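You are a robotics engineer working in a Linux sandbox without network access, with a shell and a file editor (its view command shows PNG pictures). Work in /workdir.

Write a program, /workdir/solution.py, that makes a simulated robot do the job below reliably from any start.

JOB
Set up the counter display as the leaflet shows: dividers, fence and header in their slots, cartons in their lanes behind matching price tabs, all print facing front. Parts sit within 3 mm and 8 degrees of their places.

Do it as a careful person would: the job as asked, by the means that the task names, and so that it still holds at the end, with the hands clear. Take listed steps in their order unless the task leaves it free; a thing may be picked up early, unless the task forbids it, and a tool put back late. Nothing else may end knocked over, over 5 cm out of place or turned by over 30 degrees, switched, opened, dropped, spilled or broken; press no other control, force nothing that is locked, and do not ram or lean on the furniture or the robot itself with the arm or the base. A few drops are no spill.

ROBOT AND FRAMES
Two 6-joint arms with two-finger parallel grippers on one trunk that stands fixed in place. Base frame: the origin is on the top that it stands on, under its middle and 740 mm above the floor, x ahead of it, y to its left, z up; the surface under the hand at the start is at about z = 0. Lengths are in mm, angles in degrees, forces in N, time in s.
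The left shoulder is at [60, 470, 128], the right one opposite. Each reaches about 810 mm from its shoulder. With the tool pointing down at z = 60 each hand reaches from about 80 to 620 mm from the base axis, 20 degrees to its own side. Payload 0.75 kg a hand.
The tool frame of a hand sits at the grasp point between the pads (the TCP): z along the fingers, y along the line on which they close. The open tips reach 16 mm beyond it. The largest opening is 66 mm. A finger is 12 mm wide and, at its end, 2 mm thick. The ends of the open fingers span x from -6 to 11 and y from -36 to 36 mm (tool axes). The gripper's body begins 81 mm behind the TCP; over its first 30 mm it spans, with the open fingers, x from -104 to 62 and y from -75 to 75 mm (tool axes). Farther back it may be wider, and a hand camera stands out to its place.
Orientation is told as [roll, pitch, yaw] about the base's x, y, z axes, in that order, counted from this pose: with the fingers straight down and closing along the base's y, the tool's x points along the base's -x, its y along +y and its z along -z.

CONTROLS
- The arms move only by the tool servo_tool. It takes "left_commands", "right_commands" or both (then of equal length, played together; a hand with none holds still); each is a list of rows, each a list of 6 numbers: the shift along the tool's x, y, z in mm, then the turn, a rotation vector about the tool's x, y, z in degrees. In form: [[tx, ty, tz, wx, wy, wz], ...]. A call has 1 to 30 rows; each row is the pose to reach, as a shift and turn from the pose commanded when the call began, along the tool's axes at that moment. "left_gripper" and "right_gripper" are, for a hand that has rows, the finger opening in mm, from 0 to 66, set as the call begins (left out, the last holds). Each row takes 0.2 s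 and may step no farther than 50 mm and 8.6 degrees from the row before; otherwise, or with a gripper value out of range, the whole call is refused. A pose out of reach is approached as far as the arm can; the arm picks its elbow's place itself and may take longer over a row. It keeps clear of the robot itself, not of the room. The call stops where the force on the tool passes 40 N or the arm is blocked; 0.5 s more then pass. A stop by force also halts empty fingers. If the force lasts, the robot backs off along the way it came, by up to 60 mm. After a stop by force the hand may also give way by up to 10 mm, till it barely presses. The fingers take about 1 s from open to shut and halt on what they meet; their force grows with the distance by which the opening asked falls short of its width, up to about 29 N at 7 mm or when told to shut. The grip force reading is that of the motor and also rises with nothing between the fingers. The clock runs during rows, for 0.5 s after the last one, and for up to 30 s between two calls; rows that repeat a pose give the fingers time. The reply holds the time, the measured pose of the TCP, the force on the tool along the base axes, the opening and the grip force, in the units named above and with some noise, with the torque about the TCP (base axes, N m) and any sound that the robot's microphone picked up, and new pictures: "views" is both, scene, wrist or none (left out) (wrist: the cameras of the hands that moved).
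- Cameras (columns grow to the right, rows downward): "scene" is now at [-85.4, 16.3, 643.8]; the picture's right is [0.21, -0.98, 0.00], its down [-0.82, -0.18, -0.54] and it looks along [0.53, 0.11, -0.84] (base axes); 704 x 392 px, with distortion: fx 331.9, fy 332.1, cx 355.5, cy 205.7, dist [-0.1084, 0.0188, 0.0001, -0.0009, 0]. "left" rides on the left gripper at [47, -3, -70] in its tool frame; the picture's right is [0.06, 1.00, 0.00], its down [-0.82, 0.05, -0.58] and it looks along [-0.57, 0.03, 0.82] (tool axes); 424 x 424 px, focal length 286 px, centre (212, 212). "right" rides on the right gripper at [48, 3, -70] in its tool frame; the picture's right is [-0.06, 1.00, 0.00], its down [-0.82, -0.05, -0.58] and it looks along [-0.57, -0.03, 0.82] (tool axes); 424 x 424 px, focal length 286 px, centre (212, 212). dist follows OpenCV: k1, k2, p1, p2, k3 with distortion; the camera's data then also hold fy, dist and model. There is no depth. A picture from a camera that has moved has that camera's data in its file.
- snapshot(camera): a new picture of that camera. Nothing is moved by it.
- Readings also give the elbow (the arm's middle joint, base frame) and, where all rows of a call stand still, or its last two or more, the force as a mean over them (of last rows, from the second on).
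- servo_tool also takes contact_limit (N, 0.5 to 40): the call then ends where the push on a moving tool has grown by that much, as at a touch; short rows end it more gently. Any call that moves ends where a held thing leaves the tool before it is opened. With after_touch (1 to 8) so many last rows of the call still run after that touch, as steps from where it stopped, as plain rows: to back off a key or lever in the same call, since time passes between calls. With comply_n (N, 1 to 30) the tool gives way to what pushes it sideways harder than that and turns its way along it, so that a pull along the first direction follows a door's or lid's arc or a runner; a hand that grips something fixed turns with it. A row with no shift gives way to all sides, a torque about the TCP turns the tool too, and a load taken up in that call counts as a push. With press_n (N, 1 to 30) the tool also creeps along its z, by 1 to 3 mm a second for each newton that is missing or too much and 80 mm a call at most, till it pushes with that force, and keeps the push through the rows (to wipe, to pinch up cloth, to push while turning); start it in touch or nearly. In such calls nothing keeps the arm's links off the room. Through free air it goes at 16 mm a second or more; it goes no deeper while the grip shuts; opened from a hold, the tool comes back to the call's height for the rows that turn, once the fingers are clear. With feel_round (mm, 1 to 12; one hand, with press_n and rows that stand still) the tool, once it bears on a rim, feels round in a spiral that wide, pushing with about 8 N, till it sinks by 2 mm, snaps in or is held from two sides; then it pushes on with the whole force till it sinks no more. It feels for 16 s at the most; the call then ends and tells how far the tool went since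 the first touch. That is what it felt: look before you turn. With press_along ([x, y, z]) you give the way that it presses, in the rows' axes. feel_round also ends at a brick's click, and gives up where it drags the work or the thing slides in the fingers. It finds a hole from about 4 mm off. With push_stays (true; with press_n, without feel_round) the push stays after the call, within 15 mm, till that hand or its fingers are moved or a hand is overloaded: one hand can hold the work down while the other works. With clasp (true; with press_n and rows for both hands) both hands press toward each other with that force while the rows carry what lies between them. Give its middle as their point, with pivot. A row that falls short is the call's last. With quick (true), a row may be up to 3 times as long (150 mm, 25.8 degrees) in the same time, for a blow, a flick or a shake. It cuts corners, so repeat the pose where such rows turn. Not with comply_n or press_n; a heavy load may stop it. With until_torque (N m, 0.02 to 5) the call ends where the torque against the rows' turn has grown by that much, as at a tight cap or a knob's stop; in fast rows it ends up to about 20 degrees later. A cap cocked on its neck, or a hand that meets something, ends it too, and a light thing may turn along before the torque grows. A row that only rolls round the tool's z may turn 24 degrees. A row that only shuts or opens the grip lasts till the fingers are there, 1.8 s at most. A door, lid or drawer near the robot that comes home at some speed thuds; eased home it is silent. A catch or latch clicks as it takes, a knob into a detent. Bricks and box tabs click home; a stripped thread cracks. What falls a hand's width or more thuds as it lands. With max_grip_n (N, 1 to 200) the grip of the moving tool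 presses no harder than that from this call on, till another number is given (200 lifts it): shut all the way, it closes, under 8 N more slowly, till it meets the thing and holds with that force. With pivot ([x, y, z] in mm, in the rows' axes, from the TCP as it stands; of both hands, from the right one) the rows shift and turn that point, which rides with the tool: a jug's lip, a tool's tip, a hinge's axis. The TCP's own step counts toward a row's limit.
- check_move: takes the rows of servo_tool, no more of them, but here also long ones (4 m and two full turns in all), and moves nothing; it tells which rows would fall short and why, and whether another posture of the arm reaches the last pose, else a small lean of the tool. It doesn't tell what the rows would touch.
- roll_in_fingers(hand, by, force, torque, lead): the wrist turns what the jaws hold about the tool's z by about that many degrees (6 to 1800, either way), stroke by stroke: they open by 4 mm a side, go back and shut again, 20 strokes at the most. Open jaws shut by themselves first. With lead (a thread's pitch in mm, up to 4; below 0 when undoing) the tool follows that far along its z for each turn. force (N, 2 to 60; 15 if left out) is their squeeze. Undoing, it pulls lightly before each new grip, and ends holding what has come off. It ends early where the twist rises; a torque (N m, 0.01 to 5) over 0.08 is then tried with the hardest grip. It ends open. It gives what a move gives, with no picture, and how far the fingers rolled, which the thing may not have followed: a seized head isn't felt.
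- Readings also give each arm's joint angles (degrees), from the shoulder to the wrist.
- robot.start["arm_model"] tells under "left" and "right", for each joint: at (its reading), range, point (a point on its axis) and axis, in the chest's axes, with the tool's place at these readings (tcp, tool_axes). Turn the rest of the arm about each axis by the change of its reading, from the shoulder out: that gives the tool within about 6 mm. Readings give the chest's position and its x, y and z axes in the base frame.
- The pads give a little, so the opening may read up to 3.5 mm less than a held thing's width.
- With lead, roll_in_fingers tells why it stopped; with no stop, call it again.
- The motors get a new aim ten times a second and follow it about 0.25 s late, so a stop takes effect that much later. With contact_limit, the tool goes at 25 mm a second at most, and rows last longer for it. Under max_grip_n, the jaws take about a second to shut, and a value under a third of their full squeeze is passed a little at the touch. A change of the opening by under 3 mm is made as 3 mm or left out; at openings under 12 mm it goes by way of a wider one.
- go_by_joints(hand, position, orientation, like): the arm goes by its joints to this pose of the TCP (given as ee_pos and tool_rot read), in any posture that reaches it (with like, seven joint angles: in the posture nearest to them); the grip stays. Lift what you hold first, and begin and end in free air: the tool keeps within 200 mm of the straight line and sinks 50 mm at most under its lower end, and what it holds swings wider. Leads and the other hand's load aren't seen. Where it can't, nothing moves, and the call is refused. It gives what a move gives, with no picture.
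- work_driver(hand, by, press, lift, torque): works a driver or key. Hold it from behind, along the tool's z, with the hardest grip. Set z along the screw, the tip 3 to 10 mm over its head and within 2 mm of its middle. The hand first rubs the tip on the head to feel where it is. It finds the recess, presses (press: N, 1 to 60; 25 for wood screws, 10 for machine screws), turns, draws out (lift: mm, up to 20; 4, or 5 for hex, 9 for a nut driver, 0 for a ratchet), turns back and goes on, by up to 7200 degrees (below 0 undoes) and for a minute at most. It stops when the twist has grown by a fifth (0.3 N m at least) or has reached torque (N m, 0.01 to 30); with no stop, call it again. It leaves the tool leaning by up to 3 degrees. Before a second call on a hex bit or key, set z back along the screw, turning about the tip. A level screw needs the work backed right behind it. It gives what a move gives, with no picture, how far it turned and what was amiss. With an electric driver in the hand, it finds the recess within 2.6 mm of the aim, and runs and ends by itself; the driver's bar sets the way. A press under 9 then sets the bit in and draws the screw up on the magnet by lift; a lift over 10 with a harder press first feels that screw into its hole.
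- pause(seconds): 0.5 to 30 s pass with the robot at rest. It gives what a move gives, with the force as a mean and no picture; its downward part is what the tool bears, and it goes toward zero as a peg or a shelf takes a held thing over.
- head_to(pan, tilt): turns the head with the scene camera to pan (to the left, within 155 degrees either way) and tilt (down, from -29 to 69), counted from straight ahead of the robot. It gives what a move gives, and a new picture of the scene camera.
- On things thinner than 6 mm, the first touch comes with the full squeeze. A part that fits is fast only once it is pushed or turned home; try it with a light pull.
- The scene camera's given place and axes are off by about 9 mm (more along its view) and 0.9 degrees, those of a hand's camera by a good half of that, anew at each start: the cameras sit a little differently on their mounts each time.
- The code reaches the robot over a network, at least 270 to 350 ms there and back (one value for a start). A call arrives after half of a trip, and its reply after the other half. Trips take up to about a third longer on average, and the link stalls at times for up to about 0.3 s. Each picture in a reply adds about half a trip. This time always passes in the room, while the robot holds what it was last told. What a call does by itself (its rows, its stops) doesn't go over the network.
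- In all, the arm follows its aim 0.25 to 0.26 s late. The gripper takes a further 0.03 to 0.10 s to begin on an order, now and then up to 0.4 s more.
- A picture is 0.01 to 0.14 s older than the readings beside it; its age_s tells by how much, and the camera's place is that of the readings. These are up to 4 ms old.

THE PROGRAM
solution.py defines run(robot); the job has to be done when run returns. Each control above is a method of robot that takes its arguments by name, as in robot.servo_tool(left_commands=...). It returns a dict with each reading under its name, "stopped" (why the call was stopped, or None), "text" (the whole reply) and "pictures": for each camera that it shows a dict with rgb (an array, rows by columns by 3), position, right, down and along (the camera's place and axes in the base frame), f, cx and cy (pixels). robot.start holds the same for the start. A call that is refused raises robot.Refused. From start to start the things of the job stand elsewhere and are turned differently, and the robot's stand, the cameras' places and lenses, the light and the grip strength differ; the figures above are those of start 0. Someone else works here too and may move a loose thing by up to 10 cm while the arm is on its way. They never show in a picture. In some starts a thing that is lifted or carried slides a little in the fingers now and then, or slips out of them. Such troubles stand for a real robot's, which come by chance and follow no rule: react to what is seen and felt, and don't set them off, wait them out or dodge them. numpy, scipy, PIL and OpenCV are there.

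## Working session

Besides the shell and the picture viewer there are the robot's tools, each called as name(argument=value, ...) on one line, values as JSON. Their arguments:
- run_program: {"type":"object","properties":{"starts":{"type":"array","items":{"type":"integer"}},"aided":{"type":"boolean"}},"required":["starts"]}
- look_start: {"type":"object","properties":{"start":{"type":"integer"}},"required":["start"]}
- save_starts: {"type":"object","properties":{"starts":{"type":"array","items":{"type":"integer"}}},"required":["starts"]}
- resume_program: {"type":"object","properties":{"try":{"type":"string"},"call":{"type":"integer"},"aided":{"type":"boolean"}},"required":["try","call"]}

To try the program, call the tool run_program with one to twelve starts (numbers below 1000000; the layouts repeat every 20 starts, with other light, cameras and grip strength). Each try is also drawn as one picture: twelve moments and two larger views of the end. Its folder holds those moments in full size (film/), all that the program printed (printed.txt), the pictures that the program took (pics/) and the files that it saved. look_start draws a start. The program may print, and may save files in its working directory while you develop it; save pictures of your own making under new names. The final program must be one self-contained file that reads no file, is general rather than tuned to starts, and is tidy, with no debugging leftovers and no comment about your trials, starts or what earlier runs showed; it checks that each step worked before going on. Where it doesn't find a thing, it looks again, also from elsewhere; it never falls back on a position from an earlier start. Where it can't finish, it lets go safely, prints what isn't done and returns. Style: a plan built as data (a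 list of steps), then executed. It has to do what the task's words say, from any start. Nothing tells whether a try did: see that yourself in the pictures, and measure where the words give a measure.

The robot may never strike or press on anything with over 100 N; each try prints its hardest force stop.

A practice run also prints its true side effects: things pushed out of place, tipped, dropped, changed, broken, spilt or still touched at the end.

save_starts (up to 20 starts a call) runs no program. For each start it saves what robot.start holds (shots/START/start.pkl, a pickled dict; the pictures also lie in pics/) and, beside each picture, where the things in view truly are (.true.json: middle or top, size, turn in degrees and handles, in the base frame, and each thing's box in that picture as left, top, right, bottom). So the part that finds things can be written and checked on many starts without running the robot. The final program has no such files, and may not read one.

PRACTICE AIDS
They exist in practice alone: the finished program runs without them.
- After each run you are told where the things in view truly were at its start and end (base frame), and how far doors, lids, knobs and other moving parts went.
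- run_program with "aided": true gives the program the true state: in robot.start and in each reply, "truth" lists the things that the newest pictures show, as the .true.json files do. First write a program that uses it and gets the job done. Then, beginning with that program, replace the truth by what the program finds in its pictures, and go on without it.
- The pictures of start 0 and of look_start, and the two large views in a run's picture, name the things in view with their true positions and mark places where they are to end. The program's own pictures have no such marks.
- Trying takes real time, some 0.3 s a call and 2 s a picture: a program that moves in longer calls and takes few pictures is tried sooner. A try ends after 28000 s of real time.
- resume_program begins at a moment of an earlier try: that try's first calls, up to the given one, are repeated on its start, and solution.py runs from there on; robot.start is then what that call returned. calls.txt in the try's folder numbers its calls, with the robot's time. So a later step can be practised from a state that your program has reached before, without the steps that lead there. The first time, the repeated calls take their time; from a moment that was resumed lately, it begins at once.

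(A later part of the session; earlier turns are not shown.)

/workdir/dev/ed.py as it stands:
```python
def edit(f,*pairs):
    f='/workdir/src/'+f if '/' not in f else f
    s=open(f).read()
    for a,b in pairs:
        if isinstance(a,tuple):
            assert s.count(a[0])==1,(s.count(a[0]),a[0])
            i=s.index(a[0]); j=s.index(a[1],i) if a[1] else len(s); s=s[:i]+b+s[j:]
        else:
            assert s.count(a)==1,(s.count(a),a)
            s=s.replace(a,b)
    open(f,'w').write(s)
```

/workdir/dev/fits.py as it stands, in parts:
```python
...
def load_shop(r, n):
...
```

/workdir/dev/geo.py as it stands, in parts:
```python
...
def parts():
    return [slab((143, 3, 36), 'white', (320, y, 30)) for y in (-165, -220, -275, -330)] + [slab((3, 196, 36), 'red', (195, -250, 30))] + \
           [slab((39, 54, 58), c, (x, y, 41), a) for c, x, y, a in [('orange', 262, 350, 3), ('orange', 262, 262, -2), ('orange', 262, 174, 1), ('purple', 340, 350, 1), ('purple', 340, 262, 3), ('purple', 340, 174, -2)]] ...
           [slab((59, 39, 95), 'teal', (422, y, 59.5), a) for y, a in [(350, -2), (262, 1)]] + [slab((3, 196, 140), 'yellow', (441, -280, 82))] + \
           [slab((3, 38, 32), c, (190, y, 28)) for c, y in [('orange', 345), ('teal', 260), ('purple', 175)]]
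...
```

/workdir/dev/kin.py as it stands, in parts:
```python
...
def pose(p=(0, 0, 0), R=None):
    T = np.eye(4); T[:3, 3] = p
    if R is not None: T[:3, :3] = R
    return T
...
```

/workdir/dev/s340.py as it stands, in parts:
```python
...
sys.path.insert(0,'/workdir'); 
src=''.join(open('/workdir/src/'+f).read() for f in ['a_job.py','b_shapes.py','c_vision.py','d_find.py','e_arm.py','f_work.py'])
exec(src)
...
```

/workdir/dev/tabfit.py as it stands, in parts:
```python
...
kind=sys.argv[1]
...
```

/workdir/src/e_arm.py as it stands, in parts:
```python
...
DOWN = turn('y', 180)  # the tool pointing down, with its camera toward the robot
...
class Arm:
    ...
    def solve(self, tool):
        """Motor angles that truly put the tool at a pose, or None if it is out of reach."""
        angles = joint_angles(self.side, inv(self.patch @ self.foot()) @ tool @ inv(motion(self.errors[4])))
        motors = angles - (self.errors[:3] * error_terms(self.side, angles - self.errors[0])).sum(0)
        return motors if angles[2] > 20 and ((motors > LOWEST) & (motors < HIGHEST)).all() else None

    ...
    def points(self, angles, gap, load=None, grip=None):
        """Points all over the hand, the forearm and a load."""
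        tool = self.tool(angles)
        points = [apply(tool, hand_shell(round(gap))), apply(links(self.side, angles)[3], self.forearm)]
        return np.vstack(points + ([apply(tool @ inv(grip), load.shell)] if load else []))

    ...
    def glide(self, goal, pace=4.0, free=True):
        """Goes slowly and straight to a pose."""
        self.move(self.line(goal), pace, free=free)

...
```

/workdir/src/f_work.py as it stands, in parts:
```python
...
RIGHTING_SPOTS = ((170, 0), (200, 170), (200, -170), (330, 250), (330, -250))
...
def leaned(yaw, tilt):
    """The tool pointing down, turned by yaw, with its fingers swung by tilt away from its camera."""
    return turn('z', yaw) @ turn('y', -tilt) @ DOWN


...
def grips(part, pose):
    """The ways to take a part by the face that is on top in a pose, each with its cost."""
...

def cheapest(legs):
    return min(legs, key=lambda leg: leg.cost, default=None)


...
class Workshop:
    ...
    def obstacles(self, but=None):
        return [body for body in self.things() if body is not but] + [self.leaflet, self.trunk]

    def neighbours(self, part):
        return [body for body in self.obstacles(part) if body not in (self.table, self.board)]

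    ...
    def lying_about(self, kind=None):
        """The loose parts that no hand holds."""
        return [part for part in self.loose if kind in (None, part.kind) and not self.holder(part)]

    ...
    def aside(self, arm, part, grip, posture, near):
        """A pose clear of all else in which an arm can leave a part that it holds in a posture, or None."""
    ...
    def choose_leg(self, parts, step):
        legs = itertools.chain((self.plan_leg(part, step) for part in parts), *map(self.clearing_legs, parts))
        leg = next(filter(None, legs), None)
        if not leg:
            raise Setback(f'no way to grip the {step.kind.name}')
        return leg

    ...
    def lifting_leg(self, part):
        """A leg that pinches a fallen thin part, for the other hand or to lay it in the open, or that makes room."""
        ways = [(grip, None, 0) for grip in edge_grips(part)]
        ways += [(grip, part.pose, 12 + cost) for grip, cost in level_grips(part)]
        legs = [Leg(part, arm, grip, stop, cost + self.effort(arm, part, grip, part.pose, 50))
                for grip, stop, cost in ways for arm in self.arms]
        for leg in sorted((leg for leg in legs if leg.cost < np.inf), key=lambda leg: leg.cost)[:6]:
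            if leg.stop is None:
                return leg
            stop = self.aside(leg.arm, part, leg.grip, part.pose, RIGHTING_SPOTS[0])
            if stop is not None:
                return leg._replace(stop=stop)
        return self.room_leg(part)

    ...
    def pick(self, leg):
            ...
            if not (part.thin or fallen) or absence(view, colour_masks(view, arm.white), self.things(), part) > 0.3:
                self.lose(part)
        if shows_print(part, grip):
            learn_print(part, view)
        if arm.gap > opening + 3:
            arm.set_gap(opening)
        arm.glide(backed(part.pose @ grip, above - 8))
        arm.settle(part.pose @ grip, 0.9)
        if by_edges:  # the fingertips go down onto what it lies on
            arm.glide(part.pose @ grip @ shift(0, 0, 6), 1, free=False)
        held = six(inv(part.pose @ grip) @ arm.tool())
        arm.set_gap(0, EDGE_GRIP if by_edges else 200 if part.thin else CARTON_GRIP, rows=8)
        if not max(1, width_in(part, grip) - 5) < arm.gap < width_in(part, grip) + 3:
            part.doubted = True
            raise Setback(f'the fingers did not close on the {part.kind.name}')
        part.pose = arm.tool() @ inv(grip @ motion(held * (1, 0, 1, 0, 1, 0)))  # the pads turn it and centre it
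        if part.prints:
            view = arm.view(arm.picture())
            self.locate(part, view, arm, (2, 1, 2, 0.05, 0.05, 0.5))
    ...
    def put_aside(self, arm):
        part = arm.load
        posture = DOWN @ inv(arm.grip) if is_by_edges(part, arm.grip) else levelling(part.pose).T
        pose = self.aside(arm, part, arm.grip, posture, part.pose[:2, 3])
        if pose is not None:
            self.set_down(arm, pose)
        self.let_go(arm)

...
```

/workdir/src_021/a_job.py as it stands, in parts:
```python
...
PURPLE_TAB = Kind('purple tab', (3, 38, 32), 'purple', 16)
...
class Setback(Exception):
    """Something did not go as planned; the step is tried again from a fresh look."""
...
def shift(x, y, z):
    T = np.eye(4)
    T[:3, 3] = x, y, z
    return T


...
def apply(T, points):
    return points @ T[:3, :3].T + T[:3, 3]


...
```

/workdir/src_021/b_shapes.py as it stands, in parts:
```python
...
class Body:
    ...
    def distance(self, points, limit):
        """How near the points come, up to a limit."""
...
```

```bash
cd /workdir/dev; python - <<'E'
from ed import edit
edit('f_work.py',('''def cheapest(legs):''','''def flattest(grip):
    """The posture in which to put down a part that is held by its edges, so that it comes to lie on a face."""
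    return max((leaned(0, tilt) @ inv(grip) for tilt in (0, 25, -25)), key=lambda posture: abs(posture[2, 0]))


def cheapest(legs):'''),
('''self.aside(leg.arm, part, leg.grip, part.pose, RIGHTING_SPOTS[0])''','''self.aside(leg.arm, part, leg.grip, flattest(leg.grip), RIGHTING_SPOTS[0])'''),
('''posture = DOWN @ inv(arm.grip) if is_by_edges''','''posture = flattest(arm.grip) if is_by_edges'''),
('''        if by_edges:  # the fingertips go down onto what it lies on
            arm.glide(part.pose @ grip @ shift(0, 0, 6), 1, free=False)
''','''        for depth in (3, 6):
            if by_edges and arm.force[2] < 7:  # the fingertips go down onto what it lies on
                arm.glide(part.pose @ grip @ shift(0, 0, depth), 1, free=False)
'''))
E
./tr 22.341 150 | grep "teal" | grep -v "#" | head -24; ./tr 22.343 150 | grep "purple" | grep -v "#" | head -24;  ./tr 22.347 150 | grep "purple\|SETB" | grep -v "#" | tail -22
```

```text
[346 825s] LEG teal tab ('left', 'final', 21, 'yaw -90 tilt -10') cpu 71
[348 830s] LEG teal tab ('left', 'final', 21, 'yaw -90 tilt -10') cpu 72
[357 851s] PICKED teal tab left 2.0 False
[358 853s] DROP teal tab [253.8 174.7 86.8]
[359 855s] SETBACK the teal tab slipped out of the fingers
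[379 914s] INSPECTED teal tab [256.0 149.7 34.0] [[1.0, -0.07, -0.0], [0.06, 0.41, 0.9], [-0.05, -0.91, 0.4]]
[379 914s] LIFT teal tab left 15 [170. 0. 23.9] [2.6 17.1 4.3] [-0.0 0.4 -0.9] 0
[386 938s] SETBACK the fingers did not close on the teal tab
[406 996s] INSPECTED teal tab [255.2 152. 33.6] [[1.0, -0.08, 0.0], [-0.0, 0.38, 0.9], [-0.08, -0.92, 0.3]]
[406 996s] LIFT teal tab left 19 [170. 0. 23.6] [-5.1 18.0 4.1] [-0.0 -0.3 0.9] 1
[414 1012s] SETBACK the fingers did not close on the teal tab
[435 1076s] INSPECTED teal tab [255.3 153.7 33.4] [[1.0, -0.1, 0.0], [0.03, 0.34, 0.9], [-0.09, -0.94, 0.3]]
[435 1076s] LIFT teal tab left 19 [180. 40. 23.2] [0.1 20.5 4.6] [0. 0.3 -0.9] 2
[444 1103s] PICKED teal tab left 32.0 False
[466 1165s] INSPECTED teal tab [180.9 42.2 16.3] [[1.0, -0.0, -0.0], [0.0, 0.05, 1.0], [-0.0, -1.0, 0.0]]
[466 1165s] LIFT teal tab left 12 [170. 0. 19.8] [2.9 16.1 0.8] [-0. 0.0 -1.] 0
[474 1190s] PICKED teal tab left 31.6 False
[498 1266s] INSPECTED teal tab [169.9 0.3 19.] [[1.0, 0.03, 0.0], [0.0, 0.0, 1.0], [0.03, -1.0, 0.0]]
[498 1266s] LIFT teal tab left 12 [170. 0. 19.] [3. 17. -0.] [-0. 0. -1.] 0
[508 1290s] PICKED teal tab left 31.2 False
[532 1365s] INSPECTED teal tab [169.9 -0.0 19.] [[1.0, 0.02, 0.0], [0.0, 0.0, 1.0], [0.02, -1.0, 0.0]]
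[532 1365s] LIFT teal tab left 12 [170. 0. 19.] [3. 17. 0.] [0. 0. -1.] 0
[539 1381s] PICKED teal tab left 31.2 False
[563 1457s] INSPECTED teal tab [170.3 0.3 19.] [[1.0, 0.01, 0.0], [0.0, 0.0, 1.0], [0.01, -1.0, 0.0]]
[253 587s] LEG purple tab ('right', 'final', 55, 'yaw 90 tilt -30') cpu 58
[255 596s] LEG purple tab ('left', 'final', 35, 'yaw -90 tilt -20') cpu 60
[266 626s] PICKED purple tab left 1.9 False
[267 628s] DROP purple tab [223.5 98.7 85.9]
[268 629s] SETBACK the purple tab slipped out of the fingers
[289 693s] INSPECTED purple tab [223.3 72.8 33.9] [[1.0, -0.01, 0.0], [-0.01, 0.26, 0.9], [-0.02, -0.97, 0.2]]
[303 735s] LIFT purple tab left 20 [150. -100. 22.5] [-2.7 26.7 3.3] [-0. -0.2 0.9] 0
[311 754s] PICKED purple tab left 31.5 False
[337 837s] INSPECTED purple tab [149.9 83.4 19.] [[1.0, -0.1, 0.0], [0.0, 0.0, 1.0], [-0.1, -1.0, 0.0]]
[337 837s] LIFT purple tab left 12 [150. 0. 19.] [3. 17. -0.] [-0. 0. -1.] 0
[345 862s] PICKED purple tab left 31.3 False
[367 926s] INSPECTED purple tab [149.9 0.1 19.] [[1.0, -0.09, 0.0], [0.0, 0.0, 1.0], [-0.09, -1.0, 0.0]]
[367 926s] LIFT purple tab left 12 [150. 0. 19.] [3. 17. -0.] [0. 0. -1.] 0
[379 955s] PICKED purple tab left 31.3 False
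[403 1031s] INSPECTED purple tab [150.0 0.6 19.] [[1.0, -0.1, 0.0], [0.0, 0.0, 1.0], [-0.1, -1.0, 0.0]]
[403 1031s] LIFT purple tab left 12 [150. 0. 19.] [3. 17. 0.] [0. 0. -1.] 0
[413 1055s] PICKED purple tab left 31.3 False
[437 1130s] INSPECTED purple tab [150.6 0.6 19.] [[1.0, -0.09, 0.0], [0.0, 0.0, 1.0], [-0.09, -1.0, 0.0]]
[437 1130s] LIFT purple tab left 12 [150. 0. 19.] [3. 17. -0.] [-0. 0. -1.] 0
[444 1146s] PICKED purple tab left 31.3 False
[468 1222s] INSPECTED purple tab [150.2 0.8 19.] [[1.0, -0.09, 0.0], [0.0, 0.0, 1.0], [-0.09, -1.0, 0.0]]
[468 1222s] LIFT purple tab left 12 [150. 0. 19.] [3. 17. 0.] [-0. 0. -1.] 0
[477 1245s] PICKED purple tab left 31.3 False
[499 1308s] INSPECTED purple tab [149.2 -0.1 19.] [[1.0, -0.09, 0.0], [0.0, 0.0, -1.0], [0.09, 1.0, 0.0]]
[523 1461s] LEG purple tab None cpu 140
[523 1461s] SETBACK no way to grip the purple tab
[527 1470s] LEG purple tab None cpu 144
[527 1470s] SETBACK no way to grip the purple tab
[528 1470s] LEG purple tab None cpu 148
[528 1470s] SETBACK no way to grip the purple tab
[529 1470s] LEG purple tab None cpu 152
[529 1470s] SETBACK no way to grip the purple tab
[530 1470s] LEG purple tab None cpu 155
[530 1470s] SETBACK no way to grip the purple tab
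[531 1470s] LEG purple tab None cpu 159
[531 1470s] SETBACK no way to grip the purple tab
[545 1525s] SETBACK the teal tab slipped out of the fingers
[685 1929s] SETBACK the orange tab slipped out of the fingers
[767 2157s] SETBACK the header slipped out of the fingers
[781 2196s] SETBACK no way to grip the fallen header
[794 2238s] SETBACK no way to grip the fallen header
[807 2281s] SETBACK the header is not where it was
[820 2323s] SETBACK the header is not where it was
[833 2365s] SETBACK the header is not where it was
[846 2407s] SETBACK no way to grip the fallen header
[859 2450s] SETBACK the header is not where it was
```

```bash
cd /workdir/dev; ./tr 22.347 170 | grep "purple\|SETB\|LEG" | grep -v "fence\|divider" | head -24; cat > t347.py <<'E'
from fits import *
w=load_shop('22.347',527)
p=w.lying_about(PURPLE_TAB)[0]
print(p.pose.round(2), (inv(w.tray.pose)@p.pose)[:3,3])
for b in w.neighbours(p):
    d=b.distance(apply(p.pose,p.shell),40)
    if d<40: print(type(b).__name__, getattr(b,'kind',None), b is w.tray, d)
for (g,c),arm in itertools.product(grips(p,p.pose),w.arms):
    q=arm.solve(p.pose@g)
    if q is not None: print(arm.side,c,[round(b.distance(arm.points(q,13),10),1) for b in w.obstacles(p) if b.distance(arm.points(q,13),10)<3])
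try: print(w.lifting_leg(p)[1:])
except Setback as s: print(s)
E
python t347.py | head -40
```

```text
[296 783s] SETBACK the right arm stopped: stopped in row 1 (right hand): the force on the tool passed its limit at 45 N (the readings are from after the stop); the comman
[322 867s] SETBACK the right arm stopped: stopped in row 1 (right hand): the force on the tool passed its limit at 41 N (the readings are from after the stop); the comman
[350 953s] SETBACK the right arm stopped: stopped in row 8 (right hand): the force on the tool passed its limit at 41 N (the readings are from after the stop); the comman
[376 1037s] SETBACK the right arm stopped: stopped in row 6 (right hand): the force on the tool passed its limit at 44 N (the readings are from after the stop); the comma
[435 1217s] SETBACK the right arm stopped: stopped in row 7 (right hand): the force on the tool passed its limit at 40 N (the readings are from after the stop); the comma
[463 1303s] SETBACK the right arm stopped: stopped in row 1 (right hand): the force on the tool passed its limit at 40 N (the readings are from after the stop); the comma
[468 1314s] LEG purple tab ('left', 'final', 16, 'yaw -90 tilt -20') cpu 126
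[470 1321s] #175 body locate purple tab 1.0 36 moved [0.1 0.5 -0. -0. 0.0 0.1] at [-104.6 170.3 10.4 -0. 0.0 0.1]
[470 1321s] LEG purple tab ('left', 'final', 16, 'yaw -90 tilt -20') cpu 127
[473 1331s] #176 body locate purple tab 0.8 18 moved [-0.0 -3.8 0.0 -0.0 0.4 0.3] at [-104.6 166.5 10.4 -0.0 0.5 0.5]
[475 1335s] #177 body locate purple tab 0.7 56 moved [-0.6 1.1 -0.0 -0.0 0.1 -0.5] at [-105.2 167.6 10.3 -0.0 0.6 -0.0]
[480 1346s] PICKED purple tab left 1.9 False
[481 1348s] DROP purple tab [264.5 63.9 65.2]
[482 1350s] SETBACK the purple tab slipped out of the fingers
[504 1415s] #180 body inspect purple tab 0.1 37 moved [8.2 10.9 0.8 -2.2 0.3 30.4] at [-83.9 85.7 16.7 -2.0 1.6 29.1]
[504 1415s] #181 fallen purple tab 0.9 6 [270.8 65.0 34.8] [[0.94, -0.02, -0.3], [0.02, 1.0, -0.0], [0.35, 0.0, 0.9]]
[504 1415s] #182 body inspect purple tab 0.7 217 moved [0.4 0.2 -1.3 0.3 -2.4 0.9] at [-89.3 101.3 15.8 0. 18.1 -0.1]
[504 1415s] INSPECTED purple tab [270.8 65.2 33.4] [[0.95, -0.0, -0.3], [0.0, 1.0, -0.0], [0.31, -0.0, 0.9]]
[504 1415s] LEG purple tab None cpu 134
[523 1461s] LEG purple tab None cpu 140
[523 1461s] SETBACK no way to grip the purple tab
[527 1470s] LEG purple tab None cpu 144
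[527 1470s] SETBACK no way to grip the purple tab
[528 1470s] LEG purple tab None cpu 148
[[  0.95   0.     0.31 270.82]
 [ -0.     1.    -0.    65.28]
 [ -0.31  -0.     0.95  33.43]
 [  0.     0.     0.     1.  ]] [-89.35 101.32  15.83]
Body None True 0.1626083327207155
Body None False 30.38037511147511
Part Kind(name='divider', size=(3, 143, 36), colour='white', bite=22) False 11.884789619504375
left 0.0 [np.float64(-0.5)]
right 0.0 [np.float64(-0.5)]
left 0.0 [np.float64(-0.5)]
right 0.0 [np.float64(-0.5)]
left 3.0 [np.float64(-1.6)]
right 3.0 [np.float64(-1.6)]
left 3.0 [np.float64(-0.3)]
left 6.0 [np.float64(-1.3), np.float64(0.6)]
right 6.0 [np.float64(-1.3), np.float64(0.6)]
left 6.0 [np.float64(-1.7)]
left 9.0 [np.float64(-1.3), np.float64(-1.1)]
right 9.0 [np.float64(-1.3), np.float64(-1.1)]
left 9.0 [np.float64(-0.7), np.float64(-3.9)]
right 11.4 [np.float64(-1.8), np.float64(-0.9)]
left 11.4 [np.float64(-1.2), np.float64(-3.3), np.float64(-0.9)]
right 27.5 [np.float64(-0.9), np.float64(-1.4)]
left 27.5 [np.float64(-1.1), np.float64(-1.8), np.float64(0.1), np.float64(-4.3), np.float64(1.5)]
right 43.6 [np.float64(-0.8), np.float64(-1.0), np.float64(-0.1), np.float64(2.9)]
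left 43.6 [np.float64(-9.0), np.float64(-5.0), np.float64(-1.5), np.float64(-0.3), np.float64(-4.8)]
left 0.0 [np.float64(-0.5), np.float64(-0.2)]
right 0.0 [np.float64(-0.5), np.float64(-0.2)]
left 0.0 [np.float64(-0.5), np.float64(-0.2)]
right 0.0 [np.float64(-0.5), np.float64(-0.2)]
left 3.0 [np.float64(-0.3)]
left 3.0 [np.float64(-1.6), np.float64(-0.3)]
right 3.0 [np.float64(-1.6), np.float64(-0.3)]
left 6.0 [np.float64(-1.7)]
left 6.0 [np.float64(-1.3), np.float64(-1.2)]
right 6.0 [np.float64(-1.3), np.float64(-1.2)]
left 9.0 [np.float64(-0.7)]
left 9.0 [np.float64(-1.3), np.float64(-1.0)]
right 9.0 [np.float64(-1.3), np.float64(-1.0)]
left 11.4 [np.float64(-1.2)]
```

```bash
cd /workdir/dev; python t347.py | tail -8 | cut -c1-200
```

```text
right 43.6 [np.float64(-9.0), np.float64(-5.1), np.float64(-1.1), np.float64(-1.1), np.float64(0.4), np.float64(-0.5), np.float64(0.4)]
(<lib.Arm object at 0x7f6c88ab7cb0>, array([[ 0.95,  0.  ,  0.31, -8.14],
       [ 0.  , -1.  ,  0.  , -0.  ],
       [ 0.31, -0.  , -0.95, 21.62],
       [ 0.  ,  0.  ,  0.  ,  1.  ]]), array([[  0.73,  -0.  ,   0.68, 170.  ],
       [ -0.  ,   1.  ,   0.  ,   0.  ],
       [ -0.68,  -0.  ,   0.73,  12.7 ],
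       [  0.  ,   0.  ,   0.  ,   1.  ]]), np.float64(19.101549829073836))
```

```bash
cd /workdir/dev; python - <<'E'
from ed import edit
edit('f_work.py',('''        if not leg:
            raise Setback(f'no way to grip the {step.kind.name}')
''','''        if not leg and parts[0].thin and self.setbacks:
            return self.lifting_leg(parts[0])
        if not leg:
            raise Setback(f'no way to grip the {step.kind.name}')
'''))
E
cd ..; ./build.sh ""; cd dev; sed -n 1,60p dry.py | cut -c1-200
```

```text
2080 solution.py
from fits import *
G = globals(); import lib; L = lib.__dict__
OFF = lambda s: {0:(0,0),9:(0,0),12:(50,-100),13:(50,0),17:(50,0)}.get(s % 20,(50,-50))
class Fake:
    class Refused(Exception): pass
def make(s):
    d, parts = shot(s % 20); r = Fake(); r.start = d
    w = Workshop(r); off = OFF(s)
    for b in (w.tray,w.board,w.table,w.leaflet): b.pose = shift(295.3+off[0],5+off[1],FLOOR)
    parts.append(Part(LIGHTS, shift(340+off[0],174+off[1],41)))
    w.loose = parts
    if s > 100: parts[8].pose = shift(-38, 1, 0) @ parts[8].pose
    for p in parts:
        p.faced = True
        if p.thin: p.rack = Body(rack_boxes(p), p.pose); w.racks.append(p.rack)
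    return w
LOG = []
def send(self, poses, **o):
    if self.side + '_gripper' in o: self.gap = o[self.side + '_gripper']
    for p in poses[::2] + poses[-1:]:
        self.aim = self.reading = p; self.angles = joint_angles(self.side, p)
        if self.load: self.load.pose = self.tool() @ inv(self.grip)
        if W.other(self): LOG.append(clearance(self.points(self.angles, self.gap, self.load, self.grip), W.other(self).bodies(), 30))
    W.rows += len(poses) + 4
Arm.send = send
def set_gap(self, gap, force=200, rows=1): self.gap = gap or W.width
Arm.set_gap = set_gap
Arm.picture = lambda self: self.robot.start['pictures'][self.side]
L['PLAY'] = np.zeros(6)
L['fit_body'] = lambda *a, **k: Fit(1, 100, np.eye(6))
Workshop.look_around = lambda self: [self.park(a) for a in sorted(self.arms, key=lambda arm: arm.tool()[1, 3] * arm.inward)]
Workshop.sight = lambda self, arm: type('V',(),dict(pose=arm.tool()@arm.mount))
Workshop.survey = lambda self, *a: None
Workshop.face_on = lambda self, p: None
Workshop.fit_thin = lambda *a: (1, 1)
Workshop.locate = lambda *a: True
def wrap(cls, name, before=None, after=None):
    old = getattr(cls, name)
    def new(self, *a, **k):
        if before: before(self, *a, **k)
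        r = old(self, *a, **k)
        if after: after(self, r, *a, **k)
        return r
    setattr(cls, name, new)
def gd(g): return 'y%.0f t%.0f' % (np.degrees(np.arctan2(-g[0, 1], g[1, 1])), np.degrees(np.arcsin(g[2, 0])))
L['fit_print'] = lambda *a, **k: Fit(1, 100, np.eye(6))
L['learn_print'] = lambda part, v: setattr(part, 'prints', 1)
Workshop.inspect = lambda w, p: setattr(p, 'doubted', False)
def on_pick(w, leg):
    part = leg.part
    w.width = width_in(part, leg.grip)
    print(' | %s %s %s c%.0f %s' % (part.kind.name[:3], leg.arm.side[0], gd(leg.grip), leg.cost, '' if isinstance(leg.stop, Step) else 'AIR' if leg.stop is None else leg.stop[:2, 3].round()), end='')
wrap(Workshop, 'pick', on_pick)
0 and wrap(Workshop, 'watch', after=lambda w, r, a, *k: print(' | watch', a.tool()[:3, 3].round(), gd(a.tool()), end=''))
if __name__ == '__main__':
  for s in map(int, sys.argv[1:]):
    W = make(s); W.rows = 0; LOG.clear(); t = time.time(); print('\nlayout', s, end='')
    for a in W.arms: a.send([shift(260, -420 * a.inward, 240) @ DOWN])
    W.ready = True; W.work(PLAN); W.finish(); print('\n  placed', len(W.placed), end='')
    print('\n  arm-arm %.0f rows %d cpu %.0f' % (min(LOG), W.rows, time.time() - t))
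```

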